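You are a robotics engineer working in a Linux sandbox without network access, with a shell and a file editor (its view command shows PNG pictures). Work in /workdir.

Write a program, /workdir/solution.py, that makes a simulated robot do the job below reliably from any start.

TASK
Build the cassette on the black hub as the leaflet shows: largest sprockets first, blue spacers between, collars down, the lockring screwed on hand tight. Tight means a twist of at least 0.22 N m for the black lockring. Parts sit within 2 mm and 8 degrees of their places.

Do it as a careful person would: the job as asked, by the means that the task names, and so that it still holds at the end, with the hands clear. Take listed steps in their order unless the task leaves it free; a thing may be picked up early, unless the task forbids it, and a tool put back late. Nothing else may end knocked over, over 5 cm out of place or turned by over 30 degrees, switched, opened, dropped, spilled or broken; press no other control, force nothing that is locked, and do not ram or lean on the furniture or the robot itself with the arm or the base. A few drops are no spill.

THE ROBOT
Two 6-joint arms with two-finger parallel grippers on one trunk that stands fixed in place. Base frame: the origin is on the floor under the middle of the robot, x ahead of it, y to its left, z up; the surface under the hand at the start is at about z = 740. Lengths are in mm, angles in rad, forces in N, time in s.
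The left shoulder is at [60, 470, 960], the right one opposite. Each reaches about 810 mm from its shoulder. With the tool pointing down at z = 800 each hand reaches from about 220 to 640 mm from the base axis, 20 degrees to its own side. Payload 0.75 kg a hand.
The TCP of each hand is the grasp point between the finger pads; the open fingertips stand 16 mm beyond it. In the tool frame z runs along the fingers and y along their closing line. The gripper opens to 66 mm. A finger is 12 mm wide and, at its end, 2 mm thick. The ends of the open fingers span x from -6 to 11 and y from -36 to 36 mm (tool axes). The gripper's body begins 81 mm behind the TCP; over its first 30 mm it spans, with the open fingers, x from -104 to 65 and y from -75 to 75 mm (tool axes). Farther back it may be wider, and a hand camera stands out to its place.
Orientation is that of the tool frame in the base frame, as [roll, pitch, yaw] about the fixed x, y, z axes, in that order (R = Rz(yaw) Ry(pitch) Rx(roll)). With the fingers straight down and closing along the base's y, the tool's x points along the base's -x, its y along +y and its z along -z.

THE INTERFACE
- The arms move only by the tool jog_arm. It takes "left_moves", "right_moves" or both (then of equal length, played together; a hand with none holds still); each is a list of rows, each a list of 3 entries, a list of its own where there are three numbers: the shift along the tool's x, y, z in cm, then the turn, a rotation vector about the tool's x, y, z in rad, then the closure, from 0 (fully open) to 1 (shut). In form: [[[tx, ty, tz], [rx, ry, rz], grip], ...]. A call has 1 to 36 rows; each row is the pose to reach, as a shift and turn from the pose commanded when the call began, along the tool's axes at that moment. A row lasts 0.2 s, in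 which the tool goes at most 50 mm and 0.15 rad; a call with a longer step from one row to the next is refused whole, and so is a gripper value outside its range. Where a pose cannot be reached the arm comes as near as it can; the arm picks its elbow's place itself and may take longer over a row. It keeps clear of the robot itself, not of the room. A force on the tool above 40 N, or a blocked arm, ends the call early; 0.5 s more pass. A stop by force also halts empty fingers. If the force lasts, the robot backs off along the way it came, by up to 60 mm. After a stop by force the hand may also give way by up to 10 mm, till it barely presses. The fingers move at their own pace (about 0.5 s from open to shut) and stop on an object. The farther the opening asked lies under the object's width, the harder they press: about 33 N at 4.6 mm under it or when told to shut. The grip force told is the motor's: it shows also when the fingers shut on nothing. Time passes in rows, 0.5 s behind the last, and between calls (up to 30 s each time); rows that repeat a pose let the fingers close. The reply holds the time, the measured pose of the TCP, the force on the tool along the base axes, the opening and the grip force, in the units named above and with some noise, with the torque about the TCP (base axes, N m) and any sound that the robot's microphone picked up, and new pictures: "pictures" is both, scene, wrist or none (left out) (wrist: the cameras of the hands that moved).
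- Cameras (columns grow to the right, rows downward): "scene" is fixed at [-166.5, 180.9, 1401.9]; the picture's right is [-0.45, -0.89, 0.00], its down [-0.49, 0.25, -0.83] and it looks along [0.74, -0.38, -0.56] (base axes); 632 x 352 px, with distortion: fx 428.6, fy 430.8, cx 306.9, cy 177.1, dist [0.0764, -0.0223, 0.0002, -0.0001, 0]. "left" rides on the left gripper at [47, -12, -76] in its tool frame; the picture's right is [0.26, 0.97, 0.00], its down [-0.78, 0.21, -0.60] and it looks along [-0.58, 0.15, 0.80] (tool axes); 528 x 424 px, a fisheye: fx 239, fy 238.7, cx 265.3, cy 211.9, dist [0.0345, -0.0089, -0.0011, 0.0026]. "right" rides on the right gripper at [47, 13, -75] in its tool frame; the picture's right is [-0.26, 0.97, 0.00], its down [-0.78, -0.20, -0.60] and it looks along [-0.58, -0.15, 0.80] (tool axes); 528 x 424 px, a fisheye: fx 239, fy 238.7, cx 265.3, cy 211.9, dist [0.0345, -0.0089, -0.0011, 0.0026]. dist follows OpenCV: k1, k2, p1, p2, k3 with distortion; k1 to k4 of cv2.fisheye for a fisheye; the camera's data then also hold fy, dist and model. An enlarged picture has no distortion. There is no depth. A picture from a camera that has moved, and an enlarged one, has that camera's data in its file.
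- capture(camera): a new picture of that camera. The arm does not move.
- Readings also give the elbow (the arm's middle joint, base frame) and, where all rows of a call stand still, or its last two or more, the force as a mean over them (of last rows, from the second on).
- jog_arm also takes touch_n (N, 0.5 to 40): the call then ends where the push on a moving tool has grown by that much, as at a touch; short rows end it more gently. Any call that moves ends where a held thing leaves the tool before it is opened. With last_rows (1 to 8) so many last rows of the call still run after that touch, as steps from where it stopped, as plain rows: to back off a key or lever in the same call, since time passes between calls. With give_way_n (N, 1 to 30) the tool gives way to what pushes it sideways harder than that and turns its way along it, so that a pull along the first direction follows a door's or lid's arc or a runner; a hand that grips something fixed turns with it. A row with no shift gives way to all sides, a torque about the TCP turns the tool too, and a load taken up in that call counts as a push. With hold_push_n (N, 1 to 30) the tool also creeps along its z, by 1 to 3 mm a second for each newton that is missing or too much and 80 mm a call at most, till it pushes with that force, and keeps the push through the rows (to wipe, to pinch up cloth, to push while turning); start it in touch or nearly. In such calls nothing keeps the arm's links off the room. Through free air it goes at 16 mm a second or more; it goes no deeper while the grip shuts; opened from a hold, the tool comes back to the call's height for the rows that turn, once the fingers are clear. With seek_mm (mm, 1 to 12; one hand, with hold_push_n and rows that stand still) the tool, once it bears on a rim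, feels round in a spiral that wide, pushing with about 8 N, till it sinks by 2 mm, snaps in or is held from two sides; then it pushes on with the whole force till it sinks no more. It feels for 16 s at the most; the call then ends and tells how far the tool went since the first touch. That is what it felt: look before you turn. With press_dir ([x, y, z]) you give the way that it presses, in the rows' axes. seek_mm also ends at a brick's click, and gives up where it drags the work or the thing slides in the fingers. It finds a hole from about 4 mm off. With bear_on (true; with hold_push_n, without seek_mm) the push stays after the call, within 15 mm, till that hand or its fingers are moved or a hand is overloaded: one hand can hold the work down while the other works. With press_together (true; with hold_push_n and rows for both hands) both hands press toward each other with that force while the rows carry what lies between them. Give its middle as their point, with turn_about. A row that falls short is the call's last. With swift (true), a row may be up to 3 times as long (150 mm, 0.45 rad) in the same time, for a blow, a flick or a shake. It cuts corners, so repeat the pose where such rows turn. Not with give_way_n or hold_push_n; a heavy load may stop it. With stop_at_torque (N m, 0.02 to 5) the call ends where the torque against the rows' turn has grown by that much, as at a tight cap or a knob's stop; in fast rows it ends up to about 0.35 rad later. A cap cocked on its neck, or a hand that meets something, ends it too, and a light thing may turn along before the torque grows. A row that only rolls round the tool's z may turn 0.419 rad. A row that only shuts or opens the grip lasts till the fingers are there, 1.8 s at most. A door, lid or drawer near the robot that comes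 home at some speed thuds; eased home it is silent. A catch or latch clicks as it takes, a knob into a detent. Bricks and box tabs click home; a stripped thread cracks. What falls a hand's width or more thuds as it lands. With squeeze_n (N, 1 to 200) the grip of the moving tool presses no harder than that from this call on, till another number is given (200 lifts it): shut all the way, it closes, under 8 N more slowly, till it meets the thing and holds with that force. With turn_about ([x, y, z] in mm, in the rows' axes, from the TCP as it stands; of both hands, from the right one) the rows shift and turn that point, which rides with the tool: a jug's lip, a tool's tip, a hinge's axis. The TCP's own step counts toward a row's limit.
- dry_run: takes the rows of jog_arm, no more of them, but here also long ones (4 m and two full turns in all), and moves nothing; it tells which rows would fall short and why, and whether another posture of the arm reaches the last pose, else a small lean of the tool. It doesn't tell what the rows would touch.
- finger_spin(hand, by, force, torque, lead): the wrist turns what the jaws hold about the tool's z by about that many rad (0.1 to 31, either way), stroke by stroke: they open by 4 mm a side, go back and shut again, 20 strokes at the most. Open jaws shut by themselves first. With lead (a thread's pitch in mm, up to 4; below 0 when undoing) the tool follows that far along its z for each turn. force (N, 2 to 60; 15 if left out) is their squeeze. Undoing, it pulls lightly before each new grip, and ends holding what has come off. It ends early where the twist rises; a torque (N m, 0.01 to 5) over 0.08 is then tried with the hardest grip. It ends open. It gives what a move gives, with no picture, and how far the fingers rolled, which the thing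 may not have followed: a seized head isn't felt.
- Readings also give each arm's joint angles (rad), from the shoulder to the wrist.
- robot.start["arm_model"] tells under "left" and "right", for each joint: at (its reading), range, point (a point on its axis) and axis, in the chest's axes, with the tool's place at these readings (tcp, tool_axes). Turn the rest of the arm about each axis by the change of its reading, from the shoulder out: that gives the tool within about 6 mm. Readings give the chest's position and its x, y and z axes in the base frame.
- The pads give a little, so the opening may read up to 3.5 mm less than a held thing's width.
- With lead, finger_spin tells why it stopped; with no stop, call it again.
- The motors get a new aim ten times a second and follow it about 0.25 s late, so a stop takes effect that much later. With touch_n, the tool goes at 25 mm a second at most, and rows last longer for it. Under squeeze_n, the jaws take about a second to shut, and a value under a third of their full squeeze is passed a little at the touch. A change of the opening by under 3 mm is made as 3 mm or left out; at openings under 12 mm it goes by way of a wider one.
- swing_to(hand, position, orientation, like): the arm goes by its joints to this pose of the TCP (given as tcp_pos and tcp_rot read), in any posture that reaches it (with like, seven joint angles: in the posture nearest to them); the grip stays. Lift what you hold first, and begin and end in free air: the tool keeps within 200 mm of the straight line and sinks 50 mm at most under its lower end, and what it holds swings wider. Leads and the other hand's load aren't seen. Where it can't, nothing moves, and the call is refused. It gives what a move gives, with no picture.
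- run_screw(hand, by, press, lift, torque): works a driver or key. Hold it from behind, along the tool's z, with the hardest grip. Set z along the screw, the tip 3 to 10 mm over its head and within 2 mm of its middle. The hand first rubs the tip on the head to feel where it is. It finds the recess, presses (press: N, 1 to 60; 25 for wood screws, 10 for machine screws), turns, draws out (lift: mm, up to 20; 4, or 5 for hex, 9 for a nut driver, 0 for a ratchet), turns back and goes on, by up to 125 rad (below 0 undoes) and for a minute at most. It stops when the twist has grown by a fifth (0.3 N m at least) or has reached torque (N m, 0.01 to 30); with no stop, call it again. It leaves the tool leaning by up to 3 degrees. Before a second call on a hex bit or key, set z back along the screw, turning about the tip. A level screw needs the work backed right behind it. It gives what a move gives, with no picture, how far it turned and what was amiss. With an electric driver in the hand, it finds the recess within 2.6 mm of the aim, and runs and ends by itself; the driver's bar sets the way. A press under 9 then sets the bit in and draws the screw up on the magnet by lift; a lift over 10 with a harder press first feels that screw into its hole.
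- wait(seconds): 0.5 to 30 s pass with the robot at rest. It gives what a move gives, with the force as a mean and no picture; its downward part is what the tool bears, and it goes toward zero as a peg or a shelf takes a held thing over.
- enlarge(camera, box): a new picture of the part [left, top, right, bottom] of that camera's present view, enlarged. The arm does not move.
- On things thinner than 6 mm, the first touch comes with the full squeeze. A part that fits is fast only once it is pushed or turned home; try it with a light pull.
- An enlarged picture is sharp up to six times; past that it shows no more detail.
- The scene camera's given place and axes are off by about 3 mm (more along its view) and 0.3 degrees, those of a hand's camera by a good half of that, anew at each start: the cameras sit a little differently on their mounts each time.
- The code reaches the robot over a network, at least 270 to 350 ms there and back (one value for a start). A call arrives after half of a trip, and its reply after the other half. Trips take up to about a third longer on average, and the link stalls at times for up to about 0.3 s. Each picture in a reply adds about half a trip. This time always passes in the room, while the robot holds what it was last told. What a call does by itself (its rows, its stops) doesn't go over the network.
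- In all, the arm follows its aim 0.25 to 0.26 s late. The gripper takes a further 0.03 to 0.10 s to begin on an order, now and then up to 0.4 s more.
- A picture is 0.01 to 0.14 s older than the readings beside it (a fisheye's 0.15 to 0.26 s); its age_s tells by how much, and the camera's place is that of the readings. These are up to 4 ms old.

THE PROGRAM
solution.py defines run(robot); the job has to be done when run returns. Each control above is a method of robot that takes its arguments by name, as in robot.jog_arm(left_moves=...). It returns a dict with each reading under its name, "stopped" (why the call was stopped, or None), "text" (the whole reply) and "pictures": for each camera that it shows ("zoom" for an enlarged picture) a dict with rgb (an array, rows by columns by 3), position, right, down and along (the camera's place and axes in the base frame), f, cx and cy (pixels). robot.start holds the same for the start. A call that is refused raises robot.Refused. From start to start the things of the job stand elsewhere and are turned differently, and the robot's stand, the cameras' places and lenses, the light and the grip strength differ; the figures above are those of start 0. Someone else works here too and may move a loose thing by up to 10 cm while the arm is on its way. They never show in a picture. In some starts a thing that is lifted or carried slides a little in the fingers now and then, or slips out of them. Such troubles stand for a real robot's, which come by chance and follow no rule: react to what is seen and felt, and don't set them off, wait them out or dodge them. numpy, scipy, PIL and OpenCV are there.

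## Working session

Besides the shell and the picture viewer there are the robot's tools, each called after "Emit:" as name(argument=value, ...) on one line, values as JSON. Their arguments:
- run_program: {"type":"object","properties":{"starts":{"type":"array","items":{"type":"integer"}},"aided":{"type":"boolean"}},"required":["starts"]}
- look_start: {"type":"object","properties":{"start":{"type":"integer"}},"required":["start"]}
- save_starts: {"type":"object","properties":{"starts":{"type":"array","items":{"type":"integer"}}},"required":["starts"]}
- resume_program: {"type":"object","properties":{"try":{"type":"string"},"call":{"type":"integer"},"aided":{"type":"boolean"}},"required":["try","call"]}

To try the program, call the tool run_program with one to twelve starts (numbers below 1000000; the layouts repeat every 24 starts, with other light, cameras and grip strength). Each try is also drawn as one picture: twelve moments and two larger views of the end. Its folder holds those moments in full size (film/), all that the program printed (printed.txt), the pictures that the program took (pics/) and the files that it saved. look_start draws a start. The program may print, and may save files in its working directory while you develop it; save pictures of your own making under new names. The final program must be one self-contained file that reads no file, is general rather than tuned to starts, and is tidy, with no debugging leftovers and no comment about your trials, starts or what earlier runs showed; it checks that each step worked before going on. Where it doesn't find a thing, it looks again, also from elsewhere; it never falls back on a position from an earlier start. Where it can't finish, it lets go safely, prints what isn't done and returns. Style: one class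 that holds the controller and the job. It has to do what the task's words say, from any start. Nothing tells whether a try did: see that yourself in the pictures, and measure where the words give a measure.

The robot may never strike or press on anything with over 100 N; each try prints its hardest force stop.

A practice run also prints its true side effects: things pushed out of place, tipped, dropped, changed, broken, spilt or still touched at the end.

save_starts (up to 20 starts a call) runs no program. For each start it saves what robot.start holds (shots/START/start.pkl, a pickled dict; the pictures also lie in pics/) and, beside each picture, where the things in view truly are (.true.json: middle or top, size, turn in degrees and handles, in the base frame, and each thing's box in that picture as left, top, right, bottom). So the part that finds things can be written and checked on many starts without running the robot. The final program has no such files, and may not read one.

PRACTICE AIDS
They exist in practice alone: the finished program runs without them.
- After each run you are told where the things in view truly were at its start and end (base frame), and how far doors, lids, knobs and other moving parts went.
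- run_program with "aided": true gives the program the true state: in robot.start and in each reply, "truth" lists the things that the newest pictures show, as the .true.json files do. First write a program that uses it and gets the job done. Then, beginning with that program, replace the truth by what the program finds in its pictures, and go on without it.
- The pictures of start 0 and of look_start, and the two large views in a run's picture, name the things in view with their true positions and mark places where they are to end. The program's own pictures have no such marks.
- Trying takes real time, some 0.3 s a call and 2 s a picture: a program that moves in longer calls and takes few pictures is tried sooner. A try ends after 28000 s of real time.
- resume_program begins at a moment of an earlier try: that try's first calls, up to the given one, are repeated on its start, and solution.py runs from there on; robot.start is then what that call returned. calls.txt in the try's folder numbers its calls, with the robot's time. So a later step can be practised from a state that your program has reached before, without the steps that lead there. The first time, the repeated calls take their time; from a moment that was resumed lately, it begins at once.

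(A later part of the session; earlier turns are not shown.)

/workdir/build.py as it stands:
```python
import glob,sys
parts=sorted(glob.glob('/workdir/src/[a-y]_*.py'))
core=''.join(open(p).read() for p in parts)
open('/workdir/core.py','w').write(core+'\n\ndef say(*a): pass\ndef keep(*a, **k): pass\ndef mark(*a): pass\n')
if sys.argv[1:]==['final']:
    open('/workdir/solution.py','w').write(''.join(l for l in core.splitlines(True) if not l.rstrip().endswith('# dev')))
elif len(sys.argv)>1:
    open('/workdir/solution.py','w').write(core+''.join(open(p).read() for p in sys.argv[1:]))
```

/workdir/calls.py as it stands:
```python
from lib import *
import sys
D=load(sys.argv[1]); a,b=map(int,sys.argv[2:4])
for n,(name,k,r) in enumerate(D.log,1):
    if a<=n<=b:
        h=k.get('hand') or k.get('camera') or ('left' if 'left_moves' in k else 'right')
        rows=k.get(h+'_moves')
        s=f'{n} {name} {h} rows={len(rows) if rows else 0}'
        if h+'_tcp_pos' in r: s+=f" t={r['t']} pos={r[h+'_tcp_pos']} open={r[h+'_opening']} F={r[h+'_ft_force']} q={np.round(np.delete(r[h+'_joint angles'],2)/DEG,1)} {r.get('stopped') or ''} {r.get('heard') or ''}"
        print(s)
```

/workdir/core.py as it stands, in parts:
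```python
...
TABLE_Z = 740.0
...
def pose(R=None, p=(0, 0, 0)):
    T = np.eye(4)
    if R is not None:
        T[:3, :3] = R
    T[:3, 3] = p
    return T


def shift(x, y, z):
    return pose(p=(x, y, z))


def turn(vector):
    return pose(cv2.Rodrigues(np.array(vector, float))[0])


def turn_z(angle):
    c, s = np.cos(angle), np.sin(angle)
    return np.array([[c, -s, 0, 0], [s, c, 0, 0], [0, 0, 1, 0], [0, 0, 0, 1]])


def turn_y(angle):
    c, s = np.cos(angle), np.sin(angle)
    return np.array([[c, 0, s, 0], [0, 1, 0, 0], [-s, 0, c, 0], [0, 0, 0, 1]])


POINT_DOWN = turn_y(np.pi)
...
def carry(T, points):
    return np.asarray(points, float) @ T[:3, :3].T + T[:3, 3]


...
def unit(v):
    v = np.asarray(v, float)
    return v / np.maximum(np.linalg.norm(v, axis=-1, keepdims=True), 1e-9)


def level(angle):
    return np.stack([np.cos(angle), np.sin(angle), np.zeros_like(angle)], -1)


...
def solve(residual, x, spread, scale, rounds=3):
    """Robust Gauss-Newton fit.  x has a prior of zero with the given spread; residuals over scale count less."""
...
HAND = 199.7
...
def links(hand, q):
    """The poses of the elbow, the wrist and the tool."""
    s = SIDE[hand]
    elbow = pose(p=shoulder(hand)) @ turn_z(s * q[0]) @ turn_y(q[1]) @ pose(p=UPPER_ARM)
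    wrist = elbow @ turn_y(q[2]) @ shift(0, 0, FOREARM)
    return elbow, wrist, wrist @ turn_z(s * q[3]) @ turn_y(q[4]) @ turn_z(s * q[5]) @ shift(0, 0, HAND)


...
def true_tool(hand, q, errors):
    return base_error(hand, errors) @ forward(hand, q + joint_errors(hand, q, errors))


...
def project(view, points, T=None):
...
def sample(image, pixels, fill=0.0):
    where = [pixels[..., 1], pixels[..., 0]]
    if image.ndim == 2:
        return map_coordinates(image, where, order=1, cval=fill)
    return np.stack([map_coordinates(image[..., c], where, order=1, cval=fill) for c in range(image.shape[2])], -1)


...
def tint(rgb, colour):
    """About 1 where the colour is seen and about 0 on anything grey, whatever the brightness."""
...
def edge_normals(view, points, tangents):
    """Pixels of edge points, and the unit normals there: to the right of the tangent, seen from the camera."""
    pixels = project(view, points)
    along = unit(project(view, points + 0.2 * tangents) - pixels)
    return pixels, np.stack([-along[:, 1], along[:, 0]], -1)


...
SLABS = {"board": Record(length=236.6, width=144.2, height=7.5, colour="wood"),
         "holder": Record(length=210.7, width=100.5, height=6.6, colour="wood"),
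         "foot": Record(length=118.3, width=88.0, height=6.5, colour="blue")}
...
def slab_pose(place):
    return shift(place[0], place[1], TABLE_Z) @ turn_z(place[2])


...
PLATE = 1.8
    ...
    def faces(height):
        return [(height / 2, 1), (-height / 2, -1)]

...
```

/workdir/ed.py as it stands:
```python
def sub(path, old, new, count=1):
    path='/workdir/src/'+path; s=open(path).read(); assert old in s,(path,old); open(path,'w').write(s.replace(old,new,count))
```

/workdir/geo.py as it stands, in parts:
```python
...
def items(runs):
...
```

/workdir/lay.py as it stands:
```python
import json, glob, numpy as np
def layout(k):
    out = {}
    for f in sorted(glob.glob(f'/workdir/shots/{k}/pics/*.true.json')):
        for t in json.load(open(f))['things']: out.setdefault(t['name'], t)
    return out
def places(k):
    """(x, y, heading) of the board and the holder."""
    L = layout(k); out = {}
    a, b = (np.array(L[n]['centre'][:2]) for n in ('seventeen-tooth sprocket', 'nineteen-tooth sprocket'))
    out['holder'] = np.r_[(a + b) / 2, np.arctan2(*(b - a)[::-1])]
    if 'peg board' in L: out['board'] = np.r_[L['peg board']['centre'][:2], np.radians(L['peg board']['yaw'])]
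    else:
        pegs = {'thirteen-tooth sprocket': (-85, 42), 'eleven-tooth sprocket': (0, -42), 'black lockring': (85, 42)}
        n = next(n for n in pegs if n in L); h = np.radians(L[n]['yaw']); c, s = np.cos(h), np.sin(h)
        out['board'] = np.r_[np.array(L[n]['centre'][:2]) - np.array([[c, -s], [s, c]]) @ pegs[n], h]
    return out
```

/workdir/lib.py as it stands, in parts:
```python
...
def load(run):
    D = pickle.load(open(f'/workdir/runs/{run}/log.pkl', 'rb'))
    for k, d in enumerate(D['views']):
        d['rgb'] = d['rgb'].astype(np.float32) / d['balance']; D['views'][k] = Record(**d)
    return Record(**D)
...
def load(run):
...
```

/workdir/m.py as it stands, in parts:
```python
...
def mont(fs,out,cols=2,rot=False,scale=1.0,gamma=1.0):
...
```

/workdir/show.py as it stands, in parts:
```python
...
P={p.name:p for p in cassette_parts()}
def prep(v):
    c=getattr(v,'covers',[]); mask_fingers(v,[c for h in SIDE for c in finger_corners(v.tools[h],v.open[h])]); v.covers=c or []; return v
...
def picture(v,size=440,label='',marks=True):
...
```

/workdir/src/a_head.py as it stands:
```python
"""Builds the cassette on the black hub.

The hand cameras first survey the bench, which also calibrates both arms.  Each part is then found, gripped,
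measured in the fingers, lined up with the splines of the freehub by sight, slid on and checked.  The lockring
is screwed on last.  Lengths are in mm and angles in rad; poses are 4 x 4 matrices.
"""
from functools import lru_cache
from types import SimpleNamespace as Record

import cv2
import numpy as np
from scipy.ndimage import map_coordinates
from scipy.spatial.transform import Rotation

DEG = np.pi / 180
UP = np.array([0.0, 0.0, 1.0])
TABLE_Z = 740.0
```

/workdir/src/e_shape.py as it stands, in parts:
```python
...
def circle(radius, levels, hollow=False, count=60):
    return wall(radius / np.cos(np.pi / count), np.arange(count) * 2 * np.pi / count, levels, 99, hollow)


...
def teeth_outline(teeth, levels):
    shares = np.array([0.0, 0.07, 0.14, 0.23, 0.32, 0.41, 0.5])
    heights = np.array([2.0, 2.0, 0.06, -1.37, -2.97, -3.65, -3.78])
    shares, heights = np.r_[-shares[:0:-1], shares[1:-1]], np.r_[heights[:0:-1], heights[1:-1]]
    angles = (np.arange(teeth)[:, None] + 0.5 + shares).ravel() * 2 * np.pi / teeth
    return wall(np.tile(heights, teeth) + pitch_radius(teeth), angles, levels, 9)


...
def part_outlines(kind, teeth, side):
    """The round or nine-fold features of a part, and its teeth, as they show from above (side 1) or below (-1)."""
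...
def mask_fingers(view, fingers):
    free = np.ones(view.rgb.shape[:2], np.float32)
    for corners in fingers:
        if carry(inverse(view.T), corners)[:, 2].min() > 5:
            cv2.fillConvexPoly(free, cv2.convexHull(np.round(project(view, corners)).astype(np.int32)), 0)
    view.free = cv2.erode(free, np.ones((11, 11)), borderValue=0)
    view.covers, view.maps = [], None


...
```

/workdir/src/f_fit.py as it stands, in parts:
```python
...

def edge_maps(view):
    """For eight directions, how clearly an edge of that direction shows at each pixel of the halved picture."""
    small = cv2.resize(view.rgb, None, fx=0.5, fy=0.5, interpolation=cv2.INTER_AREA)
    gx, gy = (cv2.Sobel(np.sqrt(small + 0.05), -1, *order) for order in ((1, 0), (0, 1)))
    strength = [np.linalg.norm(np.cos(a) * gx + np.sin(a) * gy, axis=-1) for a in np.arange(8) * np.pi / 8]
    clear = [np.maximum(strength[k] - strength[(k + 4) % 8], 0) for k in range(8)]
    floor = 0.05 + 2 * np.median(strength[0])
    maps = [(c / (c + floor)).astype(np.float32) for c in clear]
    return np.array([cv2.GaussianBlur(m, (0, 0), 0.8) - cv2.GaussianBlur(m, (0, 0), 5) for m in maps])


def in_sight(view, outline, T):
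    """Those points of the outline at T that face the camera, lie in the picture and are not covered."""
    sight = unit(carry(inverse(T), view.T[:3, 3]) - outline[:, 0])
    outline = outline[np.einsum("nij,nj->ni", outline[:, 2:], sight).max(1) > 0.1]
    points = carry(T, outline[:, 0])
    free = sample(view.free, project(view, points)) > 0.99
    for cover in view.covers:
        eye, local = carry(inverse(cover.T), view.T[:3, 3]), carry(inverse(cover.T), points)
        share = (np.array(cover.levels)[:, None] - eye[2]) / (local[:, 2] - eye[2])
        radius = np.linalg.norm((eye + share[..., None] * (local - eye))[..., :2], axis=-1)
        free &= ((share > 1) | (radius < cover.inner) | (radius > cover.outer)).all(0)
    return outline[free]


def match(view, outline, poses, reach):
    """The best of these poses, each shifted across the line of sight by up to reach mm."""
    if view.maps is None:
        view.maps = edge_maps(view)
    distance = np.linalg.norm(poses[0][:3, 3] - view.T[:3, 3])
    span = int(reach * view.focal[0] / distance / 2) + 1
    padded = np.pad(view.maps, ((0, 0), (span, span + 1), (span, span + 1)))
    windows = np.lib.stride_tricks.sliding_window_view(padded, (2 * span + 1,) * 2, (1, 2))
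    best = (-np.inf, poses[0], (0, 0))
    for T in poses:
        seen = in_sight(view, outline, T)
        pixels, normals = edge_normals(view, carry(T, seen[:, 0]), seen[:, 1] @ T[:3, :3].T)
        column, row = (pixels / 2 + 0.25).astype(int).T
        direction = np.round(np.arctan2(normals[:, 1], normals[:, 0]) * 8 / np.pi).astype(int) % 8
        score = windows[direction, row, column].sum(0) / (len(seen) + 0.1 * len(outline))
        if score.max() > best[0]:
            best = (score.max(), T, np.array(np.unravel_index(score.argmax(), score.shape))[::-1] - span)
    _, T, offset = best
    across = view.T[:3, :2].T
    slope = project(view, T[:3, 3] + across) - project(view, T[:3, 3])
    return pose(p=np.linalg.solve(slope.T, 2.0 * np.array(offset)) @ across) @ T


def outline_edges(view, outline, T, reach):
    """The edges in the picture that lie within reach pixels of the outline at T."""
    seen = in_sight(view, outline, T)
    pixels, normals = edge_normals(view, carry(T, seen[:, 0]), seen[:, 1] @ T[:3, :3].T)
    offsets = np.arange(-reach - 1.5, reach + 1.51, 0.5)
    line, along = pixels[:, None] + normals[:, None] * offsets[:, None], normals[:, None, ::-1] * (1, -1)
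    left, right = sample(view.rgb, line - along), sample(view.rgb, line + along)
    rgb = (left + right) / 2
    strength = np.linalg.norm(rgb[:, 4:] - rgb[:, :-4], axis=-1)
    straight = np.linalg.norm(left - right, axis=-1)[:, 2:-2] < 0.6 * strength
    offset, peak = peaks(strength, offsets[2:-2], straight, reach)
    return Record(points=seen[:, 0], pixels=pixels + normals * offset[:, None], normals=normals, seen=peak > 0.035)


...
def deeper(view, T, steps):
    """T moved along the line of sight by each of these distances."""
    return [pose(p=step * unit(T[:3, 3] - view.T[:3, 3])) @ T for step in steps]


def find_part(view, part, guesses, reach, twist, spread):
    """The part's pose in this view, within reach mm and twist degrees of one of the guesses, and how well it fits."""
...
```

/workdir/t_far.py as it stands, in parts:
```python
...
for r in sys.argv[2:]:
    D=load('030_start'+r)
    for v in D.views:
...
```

```bash
cd /workdir && python3 - <<'E'
s=open('src/f_fit.py').read()
a=s.index('def edge_maps'); b=s.index('def in_sight')
s=s[:a]+'''def edge_maps(view, step):
    """For eight directions, how clearly an edge of that direction shows in the picture, shrunk by step."""
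    small, free = (cv2.resize(image, None, fx=1 / step, fy=1 / step, interpolation=cv2.INTER_AREA)
                   for image in (view.rgb, view.free))
    gx, gy = (cv2.Sobel(np.sqrt(small + 0.05), -1, *order) for order in ((1, 0), (0, 1)))
    strength = [np.linalg.norm(np.cos(a) * gx + np.sin(a) * gy, axis=-1) for a in np.arange(8) * np.pi / 8]
    clear = [np.maximum(strength[k] - strength[(k + 4) % 8], 0) for k in range(8)]
    floor = 0.05 + 2 * np.median(strength[0])
    maps = [(c / (c + floor)).astype(np.float32) for c in clear]
    return free * np.array([cv2.GaussianBlur(m, (0, 0), 0.8) - cv2.GaussianBlur(m, (0, 0), 5) for m in maps])


'''+s[b:]
a=s.index('def match('); b=s.index('def outline_edges')
s=s[:a]+'''def matches(view, outline, poses, reach, step=2):
    """These poses, each shifted across the line of sight by up to reach mm to where it fits best; the best first."""
    if step not in view.maps:
        view.maps[step] = edge_maps(view, step)
    distance = np.linalg.norm(poses[0][:3, 3] - view.T[:3, 3])
    span = int(reach * view.focal[0] / distance / step) + 1
    padded = np.pad(view.maps[step], ((0, 0), (span, span + 1), (span, span + 1)))
    windows = np.lib.stride_tricks.sliding_window_view(padded, (2 * span + 1,) * 2, (1, 2))
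    found = []
    for T in poses:
        seen = in_sight(view, outline, T)
        pixels, normals = edge_normals(view, carry(T, seen[:, 0]), seen[:, 1] @ T[:3, :3].T)
        column, row = ((pixels + 0.5) / step).astype(int).T
        direction = np.round(np.arctan2(normals[:, 1], normals[:, 0]) * 8 / np.pi).astype(int) % 8
        score = windows[direction, row, column].sum(0) / (len(seen) + 0.1 * len(outline))
        found.append((score.max(), T, np.array(np.unravel_index(score.argmax(), score.shape))[::-1] - span))
    across = view.T[:3, :2].T
    for _, T, offset in sorted(found, key=lambda entry: -entry[0]):
        slope = project(view, T[:3, 3] + across) - project(view, T[:3, 3])
        yield pose(p=np.linalg.solve(slope.T, step * offset) @ across) @ T


def match(view, outline, poses, reach):
    return next(matches(view, outline, poses, reach))


'''+s[b:]
open('src/f_fit.py','w').write(s)
from ed import sub
sub('e_shape.py','view.covers, view.maps = [], None','view.covers, view.maps = [], {}')
E
cat > src/g_spot.py <<'E'


def rough_outline(part):
    """A part's outline without the features that depend on its side and on the turn of its splines."""
    if not part.teeth:
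        return part_outlines(part.kind, 0, 1)[0]
    return np.vstack([teeth_outline(part.teeth, [(0, 1)]), circle(16.8, [(0, 1)], True)])


def facing(view, T):
    return T if (view.T[:3, 3] - T[:3, 3]) @ T[:3, 2] > 0 else T @ POINT_DOWN


def colour_fits(view, part, T):
    """Whether the part's face at T has the right colour."""
    ring = ((part.bore + 1 + min(part.radius, 21)) / 2 * level(np.arange(36) * 10 * DEG) + UP * part.height / 2)
    rgb = sample(view.rgb, project(view, carry(facing(view, T), ring)), 1.0)
    blue, dark = np.mean(tint(rgb, "blue") > 1) > 0.5, np.mean(rgb.max(1) < 0.6) > 0.5
    return {"spacer": blue, "lockring": dark and not blue, "sprocket": not blue}[part.kind]


def close_in(view, part, T):
    """The part's pose and its fit, from a guess that may be some mm and degrees off and the wrong side up."""
    outline, T = rough_outline(part), facing(view, T)
    twists = np.array([-1, 0, 1]) * np.pi / 3 / part.teeth if part.teeth else [0]
    for size in (1.0, 0.5):
        T = match(view, outline, [U @ turn_z(a) for U in deeper(view, T, size * np.arange(-15, 16, 5)) for a in twists], 3)
        T = match(view, outline, [T @ turn(size * np.array([a, b, 0]) * DEG)
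                                  for a in range(-10, 11, 5) for b in range(-10, 11, 5)], 2)
    sides = [np.eye(4)] + ([POINT_DOWN] if part.height > 3 else [])
    rim = 0 if not part.teeth else (part.height - PLATE) / 2 * (1 if part.teeth == 30 else -1)
    return max((find_part(view, part, [T @ side @ shift(0, 0, rim)], 2, 20, [3, 3, 3, 0.05, 0.05]) for side in sides),
               key=lambda fit: fit[1])


def spot(view, part, point, reach):
    """The part's pose and its fit, if it rests in any way within reach mm of this point of a surface."""
    eye, guesses = view.T[:3, 3], []
    for k in np.arange(0.5, 170):
        tilt = np.arccos(1 - k / 170) if k > 1 else 0.0
        for lift in (2, 14):
            height = part.radius * np.sin(tilt) + lift
            centre = eye + (point + 15 * UP - eye) * (eye[2] - point[2] - height) / (eye[2] - point[2] - 15)
            T = facing(view, pose(p=centre) @ turn_z(2.4 * k) @ turn_y(tilt))
            if T[:3, 2] @ unit(eye - centre) > 0.3:
                guesses += [T @ turn_z(2 * np.pi / 3 * n / max(part.teeth, 1)) for n in range(3 if part.teeth else 1)]
    view.maps[4] = edge_maps(view, 4)
    unmasked = Record(**{**vars(view), "free": np.ones_like(view.free)})
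    tried, fits = [], []
    for T in islice(matches(unmasked, rough_outline(part), guesses, reach, 4), 60):
        if len(tried) < 5 and all(np.linalg.norm(T[:2, 3] - U[:2, 3]) > 12 or T[:3, 2] @ U[:3, 2] < 0.9 for U in tried):
            tried.append(T)
            fits.append(close_in(view, part, T))
    return max([fit for fit in fits if colour_fits(view, part, fit[0])], key=lambda fit: fit[1], default=(None, 0.0))
E
python3 - <<'E'
from ed import sub
sub('a_head.py','from types','from itertools import islice\nfrom types')
E
python3 build.py; cat > t_spot.py <<'E'
from show import *
import sys,time
tag=sys.argv[1]; ims=[]
for r in sys.argv[2:]:
    D=load('030_start'+r)
    for v in D.views:
        if getattr(v,'tag','')==tag:
            part=P[v.part]; prep(v); t0=time.time()
            for n,st,T in v.others:
                if n!=v.part and st=='home':
                    cv2.fillConvexPoly(v.free,cv2.convexHull(np.round(project(v,carry(T,(P[n].radius+3)*level(np.arange(24)*15*DEG)))).astype(np.int32)),0)
            at=getattr(v,'at',v.c); T,sh=spot(v,part,np.r_[at[:2],745.],45); t=v.truth
            print(r,v.call,v.part.ljust(18),'true tilt',t.get('tilt'),'share %.2f'%sh,None if T is None else (T[:3,3]-v.c,round(np.arccos(T[2,2])/DEG)),'%.1fs'%(time.time()-t0),flush=True)
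            v.fit=T; im=picture(v,300,r); cv2.putText(im,f"{v.part[:9]} {sh:.2f}",(4,290),0,0.5,(0,255,255)); ims.append(im)
m.mont(ims,f'v/{tag}.png',6)
E
(python3 t_spot.py miss 7 8 11 12 > v/miss.txt 2>&1 &); python3 t_spot.py far 7 8 11 12; sleep 20; cat v/miss.txt
```

```text
7 56 sprocket cluster   true tilt 0 share 0.22 (array([-5.06, -0.02,  4.55]), 6) 1.1s
7 79 first spacer       true tilt 180 share 0.62 (array([-2.62,  1.1 ,  1.78]), 1) 0.3s
7 101 21-tooth sprocket  true tilt 36 share 0.64 (array([-4.66,  0.77, -1.28]), 36) 0.7s
7 127 second spacer      true tilt 26 share 0.59 (array([-2.04, -0.1 ,  2.24]), 30) 0.2s
7 156 19-tooth sprocket  true tilt 30 share 0.61 (array([-2.74,  0.83, -0.35]), 30) 0.6s
7 177 third spacer       true tilt 38 share 0.54 (array([-1.82,  0.37,  3.7 ]), 41) 0.2s
7 197 17-tooth sprocket  true tilt 90 share 0.44 (array([-23.77,  34.11,   7.67]), 94) 0.6s
7 214 15-tooth sprocket  true tilt 19 share 0.67 (array([-4.66,  0.16, -0.54]), 19) 0.7s
8 55 sprocket cluster   true tilt 91 share 0.54 (array([-0.03,  0.85, -0.24]), 91) 1.1s
8 72 first spacer       true tilt 0 share 0.75 (array([-1.64,  1.34,  0.44]), 0) 0.2s
8 94 21-tooth sprocket  true tilt 36 share 0.39 (array([ 1.05,  0.48, -1.22]), 36) 0.7s
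8 116 second spacer      true tilt 180 share 0.66 (array([-2.23, -1.2 ,  2.37]), 1) 0.2s
8 162 third spacer       true tilt 26 share 0.50 (array([-4.61, -0.51,  7.13]), 27) 0.2s
8 194 13-tooth sprocket  true tilt 3 share 0.70 (array([-1.43,  0.23,  0.18]), 3) 0.7s
11 57 sprocket cluster   true tilt 180 share 0.48 (array([-0.57,  0.  , -1.55]), 180) 1.2s
11 78 first spacer       true tilt 180 share 0.00 None 0.2s
11 100 21-tooth sprocket  true tilt 90 share 0.57 (array([-2.14,  0.38,  0.2 ]), 90) 0.7s
11 120 second spacer      true tilt 0 share 0.65 (array([-2.09,  1.08,  0.81]), 1) 0.2s
11 146 19-tooth sprocket  true tilt 14 share 0.24 (array([17.17, -9.28, 44.48]), 40) 0.6s
11 164 third spacer       true tilt 0 share 0.72 (array([-2.14,  0.39,  0.58]), 0) 0.2s
11 185 17-tooth sprocket  true tilt 11 share 0.76 (array([-1.88, -0.04,  1.53]), 11) 0.6s
11 208 15-tooth sprocket  true tilt 19 share 0.62 (array([-2.29,  0.68,  0.38]), 19) 0.7s
11 228 13-tooth sprocket  true tilt 0 share 0.71 (array([-0.73,  0.2 ,  0.02]), 0) 0.7s
11 245 11-tooth sprocket  true tilt 0 share 0.62 (array([-1.35,  1.21,  0.78]), 0) 0.6s
11 265 lockring           true tilt 0 share 0.64 (array([-0.35, -0.24, -1.65]), 1) 0.3s
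12 55 sprocket cluster   true tilt 90 share 0.47 (array([-3.31,  0.26, -1.29]), 90) 1.1s
12 81 first spacer       true tilt 0 share 0.39 (array([ 1.31, -0.08, -0.05]), 62) 0.2s
12 105 second spacer      true tilt 0 share 0.47 (array([ 1.92,  0.25, -0.05]), 51) 0.3s
12 132 third spacer       true tilt 0 share 0.55 (array([ 1.93, -1.55, -0.31]), 55) 0.3s
12 160 17-tooth sprocket  true tilt 26 share 0.57 (array([-4.42,  1.26, -1.33]), 26) 0.5s
7 57 sprocket cluster   true tilt 0 share 0.17 (array([-93.28, -17.5 ,  58.96]), 138) 1.0s
7 80 first spacer       true tilt 180 share 0.00 None 0.2s
7 102 21-tooth sprocket  true tilt 36 share 0.09 (array([-79.33,  34.77,  20.56]), 77) 0.6s
7 128 second spacer      true tilt 26 share 0.00 None 0.2s
7 157 19-tooth sprocket  true tilt 30 share 0.12 (array([-59.18, -17.66,  51.69]), 89) 0.6s
7 178 third spacer       true tilt 38 share 0.00 None 0.2s
7 198 17-tooth sprocket  true tilt 90 share 0.09 (array([-53.77,  32.84,  -5.48]), 84) 0.6s
7 215 15-tooth sprocket  true tilt 19 share 0.23 (array([  3.38, -89.05,   6.  ]), 123) 0.7s
8 56 sprocket cluster   true tilt 91 share 0.05 (array([-93.76,   8.24,  26.51]), 92) 1.1s
8 73 first spacer       true tilt 0 share 0.00 None 0.3s
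8 95 21-tooth sprocket  true tilt 36 share 0.19 (array([ 27.68, -75.14,  23.18]), 92) 0.6s
8 117 second spacer      true tilt 180 share 0.00 None 0.3s
8 163 third spacer       true tilt 26 share 0.00 None 0.3s
8 195 13-tooth sprocket  true tilt 3 share 0.16 (array([-31.67, -39.13,   6.49]), 42) 0.6s
11 58 sprocket cluster   true tilt 180 share 0.10 (array([-88.39, -66.3 ,  58.22]), 144) 1.1s
11 79 first spacer       true tilt 180 share 0.00 None 0.2s
11 101 21-tooth sprocket  true tilt 90 share 0.19 (array([ 65.01, -81.72,   4.63]), 105) 0.6s
11 121 second spacer      true tilt 0 share 0.00 None 0.2s
11 147 19-tooth sprocket  true tilt 14 share 0.40 (array([ -8.13, -77.43,  57.08]), 47) 0.6s
11 165 third spacer       true tilt 0 share 0.00 None 0.2s
11 186 17-tooth sprocket  true tilt 11 share 0.18 (array([ 17.71, -75.99,  60.02]), 88) 0.6s
11 209 15-tooth sprocket  true tilt 19 share 0.12 (array([12.17,  7.91, 21.74]), 116) 0.8s
11 229 13-tooth sprocket  true tilt 0 share 0.12 (array([-66.78, -21.14,  27.5 ]), 126) 0.5s
11 246 11-tooth sprocket  true tilt 0 share 0.55 (array([-41.73,  26.07,  47.29]), 77) 0.6s
11 266 lockring           true tilt 0 share 0.00 None 0.2s
12 56 sprocket cluster   true tilt 90 share 0.10 (array([32.93, 76.78, 25.96]), 99) 1.0s
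12 82 first spacer       true tilt 0 share 0.00 None 0.3s
12 106 second spacer      true tilt 0 share 0.00 None 0.3s
12 133 third spacer       true tilt 0 share 0.00 None 0.3s
12 161 17-tooth sprocket  true tilt 26 share 0.22 (array([83.24, 72.06, 32.19]), 113) 0.6s
```

View /workdir/v/far.png

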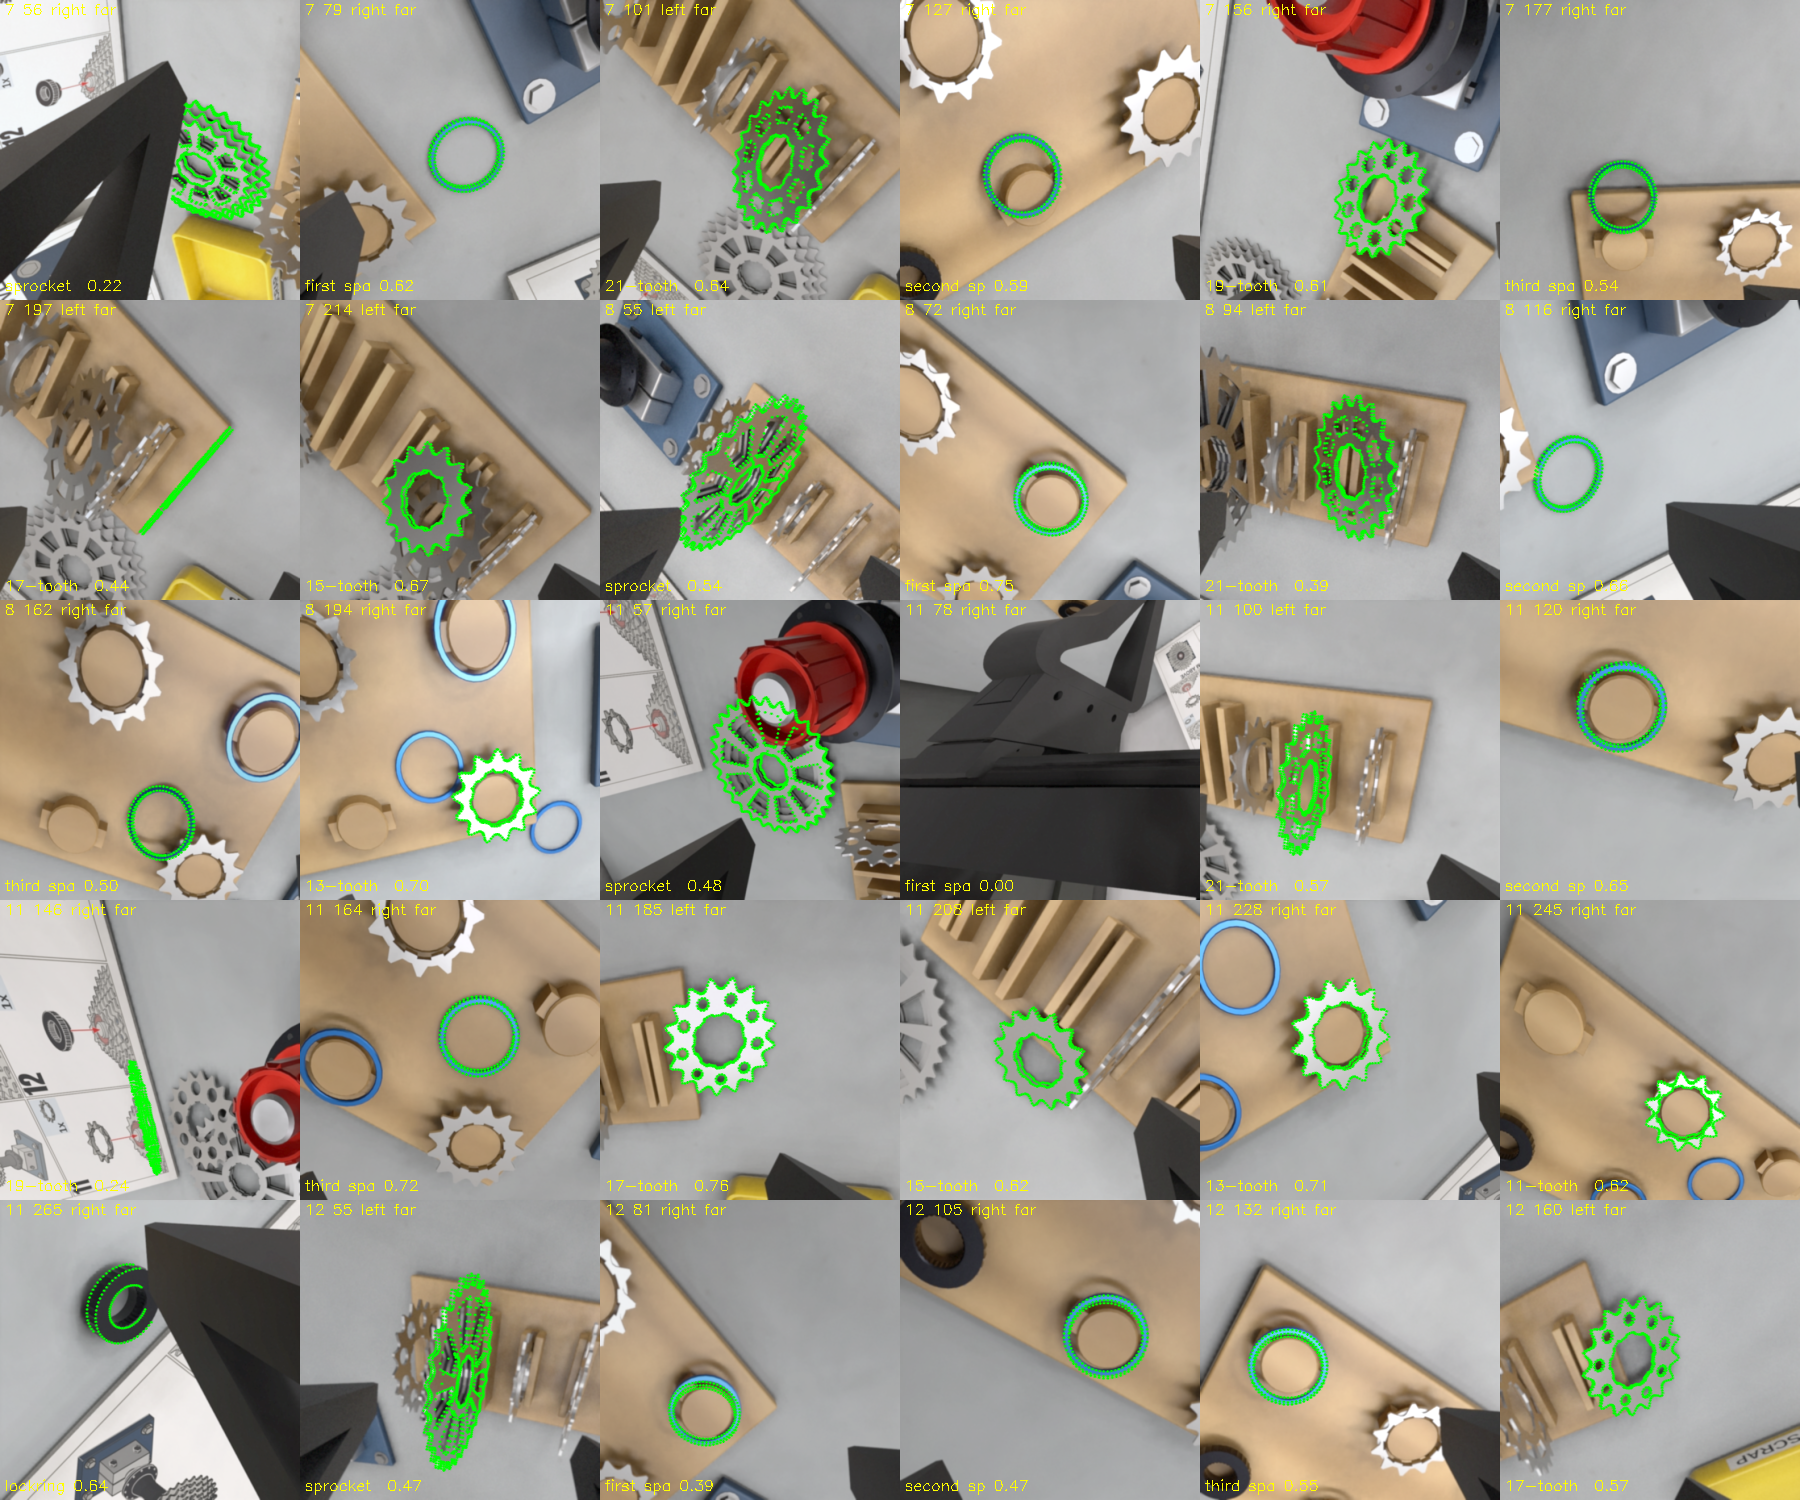

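```bash
cd /workdir && python3 calls.py 030_start12 160 169 | cut -c1-220; python3 - <<'E'
from lib import *
D=load('030_start12')
for n,(name,k,rep) in enumerate(D.log,1):
    t=rep.get('truth')
    if t and 158<=n<=168:
        t=t['things'] if isinstance(t,dict) else t
        print(n,[(x['name'][:9],x['centre'],x.get('tilt')) for x in t if x['name'] in('sprocket holder','sprocket cluster')])
E
grep -n "side effect\|pushed\|moved" runs/0*/printed.txt | head
```

```text
160 enlarge left rows=0
161 enlarge left rows=0
162 jog_arm left rows=17 t=385.9 pos=[396.2, 200.5, 829.5] open=65.8 F=[1.7, -4.4, -1.2] q=[ 52.1  21.4 116.8 -55.3  37.3  -6.7]  
163 enlarge left rows=0
164 jog_arm left rows=3 t=387.9 pos=[396.2, 201.2, 829.7] open=22.4 F=[-0.7, 1.3, -1.5] q=[ 52.1  21.4 116.8 -55.1  37.5  -6.9]  
165 jog_arm left rows=14 t=391.7 pos=[362.4, 163.1, 874.1] open=22.4 F=[0.1, -0.7, -1.1] q=[ 56.8  14.8 114.1 -40.2  41.   28. ]  
166 jog_arm left rows=14 t=395.4 pos=[372.9, 26.4, 848.3] open=21.4 F=[-4.0, 8.5, 3.9] q=[ 61.3  33.9  85.6 -25.9  44.7  63.1]  
167 enlarge left rows=0
168 jog_arm left rows=8 t=398.4 pos=[356.2, 26.1, 863.9] open=22.4 F=[1.3, -2.0, -2.4] q=[ 63.   31.3  86.6 -25.1  47.1  63.2]  
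169 enlarge left rows=0
158 [('sprocket ', [421.0, 78.0, 812.0], 88), ('sprocket ', [425.0, 116.0, 759.0], 0)]
159 [('sprocket ', [421.0, 78.0, 812.0], 88), ('sprocket ', [425.0, 116.0, 759.0], 0)]
160 [('sprocket ', [421.0, 78.0, 812.0], 88), ('sprocket ', [425.0, 116.0, 759.0], 0)]
161 [('sprocket ', [421.0, 78.0, 812.0], 88), ('sprocket ', [425.0, 116.0, 759.0], 0)]
162 [('sprocket ', [421.0, 78.0, 812.0], 88), ('sprocket ', [425.0, 116.0, 759.0], 0)]
163 [('sprocket ', [421.0, 78.0, 812.0], 88), ('sprocket ', [425.0, 116.0, 759.0], 0)]
164 [('sprocket ', [421.0, 78.0, 812.0], 88), ('sprocket ', [425.0, 116.0, 759.0], 0)]
165 [('sprocket ', [421.0, 78.0, 812.0], 88), ('sprocket ', [425.0, 116.0, 759.0], 0)]
166 [('sprocket ', [436.0, 19.0, 812.0], 91), ('sprocket ', [430.0, 60.0, 759.0], 0)]
167 [('sprocket ', [436.0, 19.0, 812.0], 91), ('sprocket ', [430.0, 60.0, 759.0], 0)]
168 [('sprocket ', [436.0, 19.0, 812.0], 91), ('sprocket ', [430.0, 59.0, 759.0], 0)]
```

```bash
cd /workdir && python3 fake.py 0 6 9 17 > v/fake_before.txt; cp -r src src_v5 && cat > src/e_parts.py <<'E'


# ---------------------------------------------------------------- the parts, in the leaflet's order

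HUB_HEIGHT = 157.0
SPLINE_LENGTH = 35.0
PLATE = 1.8
FINGER_END = 16.0
FINGER_EDGES = (-6.0, 11.0)
OPEN_WIDTH = 66.0
TOUCH_DOWN = 2.5  # how far the fingertips aim under a surface that they are to rest on
LEANS = {14: 1.0, 0: 0.6, 22: 0.5, -14: 0.4, 30: 0.3, 38: 0.2, -28: 0.15, 46: 0.15}  # degrees, and their worth


def pitch_radius(teeth):
    return 6.35 / np.sin(np.pi / teeth)


def standing(name, teeth, height, slot, grip, release):
    """A sprocket in the holder, which the left hand slides on by its faces."""
    radius = pitch_radius(teeth) + 1.4
    return Record(name=name, kind="sprocket", teeth=teeth, radius=radius, height=height, bore=16.2, grip=grip,
                  release=release, hand="left", slab="holder", home=shift(slot, 0, 9.5 + radius) @ turn_y(np.pi / 2))


def lying(name, kind, teeth, peg):
    """A part on the peg board, which the right hand slides on by its rim."""
    radius, height, bore, rest = {"spacer": (20.75, 2.52, 18.0, 23.3), "lockring": (19.5, 14.0, 11.0, 17.0),
                                  "sprocket": (pitch_radius(max(teeth, 11)) + 1.4, 4.3, 16.2, 24.1)}[kind]
    return Record(name=name, kind=kind, teeth=teeth, radius=radius, height=height, bore=bore, grip=bore - 4,
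                  release=None, hand="right", slab="board", home=shift(*peg, rest))


def cassette_parts():
    """A part's frame lies in its middle, with z toward the lockring; rim is the z of its widest plate, and grip the
    fingertips' distance from its axis when they pinch its faces.  The other levels are those of its underside, from
    the top of the freehub: bottom when it is seated, release when the fingers can go no deeper."""
    parts = [standing("sprocket cluster", 30, 10.44, 41, 28, -33.5),
             lying("first spacer", "spacer", 0, (-85, -42)),
             standing("21-tooth sprocket", 21, PLATE, -40, 27, -9.5),
             lying("second spacer", "spacer", 0, (0, 42)),
             standing("19-tooth sprocket", 19, PLATE, 80, 26, -8.0),
             lying("third spacer", "spacer", 0, (85, -42)),
             standing("17-tooth sprocket", 17, PLATE, -80, 25, -6.0),
             standing("15-tooth sprocket", 15, 4.3, 0, 23.5, -6.0),
             lying("13-tooth sprocket", "sprocket", 13, (-85, 42)),
             lying("11-tooth sprocket", "sprocket", 11, (0, -42)),
             lying("lockring", "lockring", 0, (85, 42))]
    stack = -SPLINE_LENGTH
    for part in parts:
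        part.bottom, stack = (-2.6 if part.kind == "lockring" else stack), stack + part.height
        part.rim = {"spacer": 0.0, "lockring": 3.3, "sprocket": (part.height - PLATE) / 2}[part.kind]
        part.mass, part.rim = (0.3, -part.rim) if part.teeth == 30 else (0.002 * part.teeth, part.rim)
        part.state, part.pose, part.tried = "home", None, []
        part.grasps = sorted(face_grasps(part) + edge_grasps(part), key=lambda grasp: -grasp.worth)
    return parts


# A grasp has the tool's pose T in the part's frame, the width between the shut and between the open fingers, and
# the way back that frees them.  With one marked own, the part's hand can slide it on the hub.

def face_grasps(part):
    """Grasps across the part's thickness."""
    middle, width = (part.rim, PLATE) if part.teeth == 15 else (0.0, part.height)
    tool = shift(-part.grip - FINGER_END, 0, middle) @ turn_y(np.pi / 2)
    return [Record(T=turn_z(a * DEG) @ tool @ turn_z(roll * DEG), kind="face", own=part.hand == "left", worth=worth,
                   width=width, spread=part.height + gap, back=part.radius - part.grip + 15, press=0.0, at_hub=None)
            for a in range(0, 360, 5) for roll in (-90, 90) for gap, worth in ((18, 1.0), (9, 0.5))]


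def pinch(lean, height, floor):
    """The tool from above, closing along y and leaning by so many degrees toward x, with its pads centred on
    the point (0, 0, height) and their lowest corners at floor."""
    lean, depth = lean * DEG, height - floor
    inward = min(depth / max(np.tan(2 * abs(lean)), 1e-3), np.ptp(FINGER_EDGES) / 2 - depth * np.tan(abs(lean)))
    side, corner = (1, FINGER_EDGES[1]) if lean >= 0 else (-1, FINGER_EDGES[0])
    return shift(-side * inward, 0, floor) @ POINT_DOWN @ turn_y(-lean) @ shift(-corner, 0, -FINGER_END)


def edge_grasps(part):
    """Grasps from above or below, across the whole part or across its wall from the bore to the rim."""
    spans = []
    if 2 * part.radius < OPEN_WIDTH - 8:
        spans.append(("rim", -part.radius, np.arange(36) * 10 * DEG, 1.0))
    if part.kind != "lockring":
        count = part.teeth or 18
        spans.append(("wall", part.bore - 2, np.arange(count) * 2 * np.pi / count - np.pi / 2, 0.4))
    grasps = []
    for (kind, inner, headings, worth), side, press, lean in product(spans, (1, -1), (0.0, TOUCH_DOWN), LEANS):
        height, width = side * part.rim, part.radius - inner
        floor = -part.height / 2 if press else height - (3.7 if part.teeth else 4.6)
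        tool = shift(0, (part.radius + inner) / 2, -press) @ pinch(lean, height, floor)
        grasps += [Record(T=turn_z(a) @ (tool if side > 0 else POINT_DOWN @ tool), kind=kind,
                          own=kind == "rim" and side > 0, worth=worth * LEANS[lean] * (0.5 if press else 1.0),
                          width=width, spread=min(width + 16, OPEN_WIDTH), back=30, press=press, at_hub=None)
                   for a in headings if floor > height - 10]
    return grasps


def pivoted(held, angle):
    """A held part's pose after it has turned about the fingers' closing line."""
    return pose(turn_y(angle)[:3, :3] @ held[:3, :3], held[:3, 3])


def alike(A, B, degrees):
    return np.trace(A[:3, :3].T @ B[:3, :3]) > 1 + 2 * np.cos(degrees * DEG) and np.linalg.norm((A - B)[:3, 3]) < 30


# ---------------------------------------------------------------- room to move

HAND_BALLS = np.array([[0, y, -85, 22] for y in (-58, -29, 0, 29, 58)]
                      + [[54, 0, -80, 25], [-60, 0, -122, 24], [-95, 0, -117, 30]]
                      + [[-3, 0, z, 38] for z in (-120, -160, -200)], float)
FINGER_TIPS = [len(HAND_BALLS) + k for k in (0, 1, 3, 4)]
FINGER_SKIN = np.array([(x, y, FINGER_END - back) for back in (0, 5, 10, 17, 25) for y in (0, 2.5 + 0.4 * back)
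                        for x in np.linspace(FINGER_EDGES[0] - 0.3 * back, FINGER_EDGES[1] + 0.2 * back, 3)])


def arm_balls(hand, q, errors, opening):
    """Balls (x, y, z, radius) that cover the forearm, the gripper and the fingers."""
    T = true_tool(hand, q, errors)
    elbow, wrist = links(hand, q)[0][:3, 3], carry(T, (0, 0, -HAND))
    fingers = [[x, side * (opening / 2 + y), z, r] for side in (-1, 1)
               for x, y, z, r in ((2, 1, 11, 6), (0, 6, -8, 13), (0, 14, -40, 26))]
    balls = np.vstack([HAND_BALLS, fingers])
    forearm = [[*(elbow + share * (wrist - elbow)), 38] for share in np.linspace(0, 0.85, 6)]
    return np.vstack([np.c_[carry(T, balls[:, :3]), balls[:, 3]], forearm])


def finger_points(T, openings):
    """Points on the ends of both fingers at these openings, as balls of no size."""
    points = np.vstack([(FINGER_SKIN + (0, opening / 2, 0)) * (1, side, 1) for opening in openings for side in (-1, 1)])
    return np.c_[carry(T, points), np.zeros(len(points))]


def part_balls(part, T):
    rim = carry(T, (part.radius - 6) * level(np.linspace(0, 2 * np.pi, 20, endpoint=False)))
    return np.c_[rim, np.full(len(rim), max(6, part.height / 2 + 2))]


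def bench_boxes(places, parts):
    """Boxes (x, y, heading, half length, half width, rounding, top): the robot's body, the slabs, pegs and slots."""
    boxes = [[0, 0, 0, 175, 110, 0, 835]]
    boxes += [[*places[name], slab.length / 2, slab.width / 2, 0, TABLE_Z + 10] for name, slab in SLABS.items()]
    for part in parts[:-1]:
        x, y = (slab_pose(places[part.slab]) @ part.home)[:2, 3]
        sizes = ([(0, 0, 15.5, 24), (20, 7, 0, 22)] if part.slab == "board" else
                 [(12, 36, 0, 38)] if part.teeth == 30 else [(8, 30, 0, 26)])
        boxes += [[x, y, places[part.slab][2], *size[:3], TABLE_Z + size[3]] for size in sizes]
    return np.array(boxes)


def clearance(balls, others):
    """The least gap between these balls and the others' balls and boxes, the bench and the leaflet behind."""
    x, y, z, r = balls.T
    gaps = cdist(balls[:, :3], others.balls[:, :3]) - others.balls[:, 3]
    bx, by, heading, length, width, rounding, top = others.boxes.T[:, :, None]
    u, v = (np.abs((x - bx) * np.cos(a) + (y - by) * np.sin(a)) for a in (heading, heading + np.pi / 2))
    boxes = outside(outside(u - length, v - width) - rounding, z - top)
    front = max(590, (bx + length * np.abs(np.cos(heading)) + width * np.abs(np.sin(heading))).max() + 12)
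    leaflet = np.maximum.reduce([0.9 * (front - x) + 0.42 * (z - TABLE_Z), z - 1010, -420 - y])
    return (np.minimum.reduce([gaps.min(1), boxes.min(0), z - TABLE_Z, leaflet]) - r).min()


def outside(a, b):
    """The distance from a corner's solid, given those from its two faces."""
    return np.hypot(np.maximum(a, 0), np.maximum(b, 0)) + np.minimum(np.maximum(a, b), 0)
E
python3 - <<'E'
from lib import *
import glob
# where the leaflet really stands, per layout
from lay import layout, places
for k in range(0,24,2):
    L=layout(k); print(k,[(n,t['centre'],t['size'],t.get('yaw'),t.get('tilt')) for n,t in L.items() if 'leaf' in n or 'stand' in n])
print(list(L))
E
```

```text
0 []
2 []
4 [('cassette leaflet', [750.0, -102.0, 873.0], [420.0, 193.0, 265.0], -82.0, 0)]
6 []
8 []
10 []
12 []
14 []
16 []
18 []
20 []
22 []
['sprocket cluster', 'blue spacer', 'twenty-one-tooth sprocket', 'nineteen-tooth sprocket', 'seventeen-tooth sprocket', 'fifteen-tooth sprocket', 'thirteen-tooth sprocket', 'eleven-tooth sprocket', 'black lockring', 'sprocket holder', 'peg board']
```

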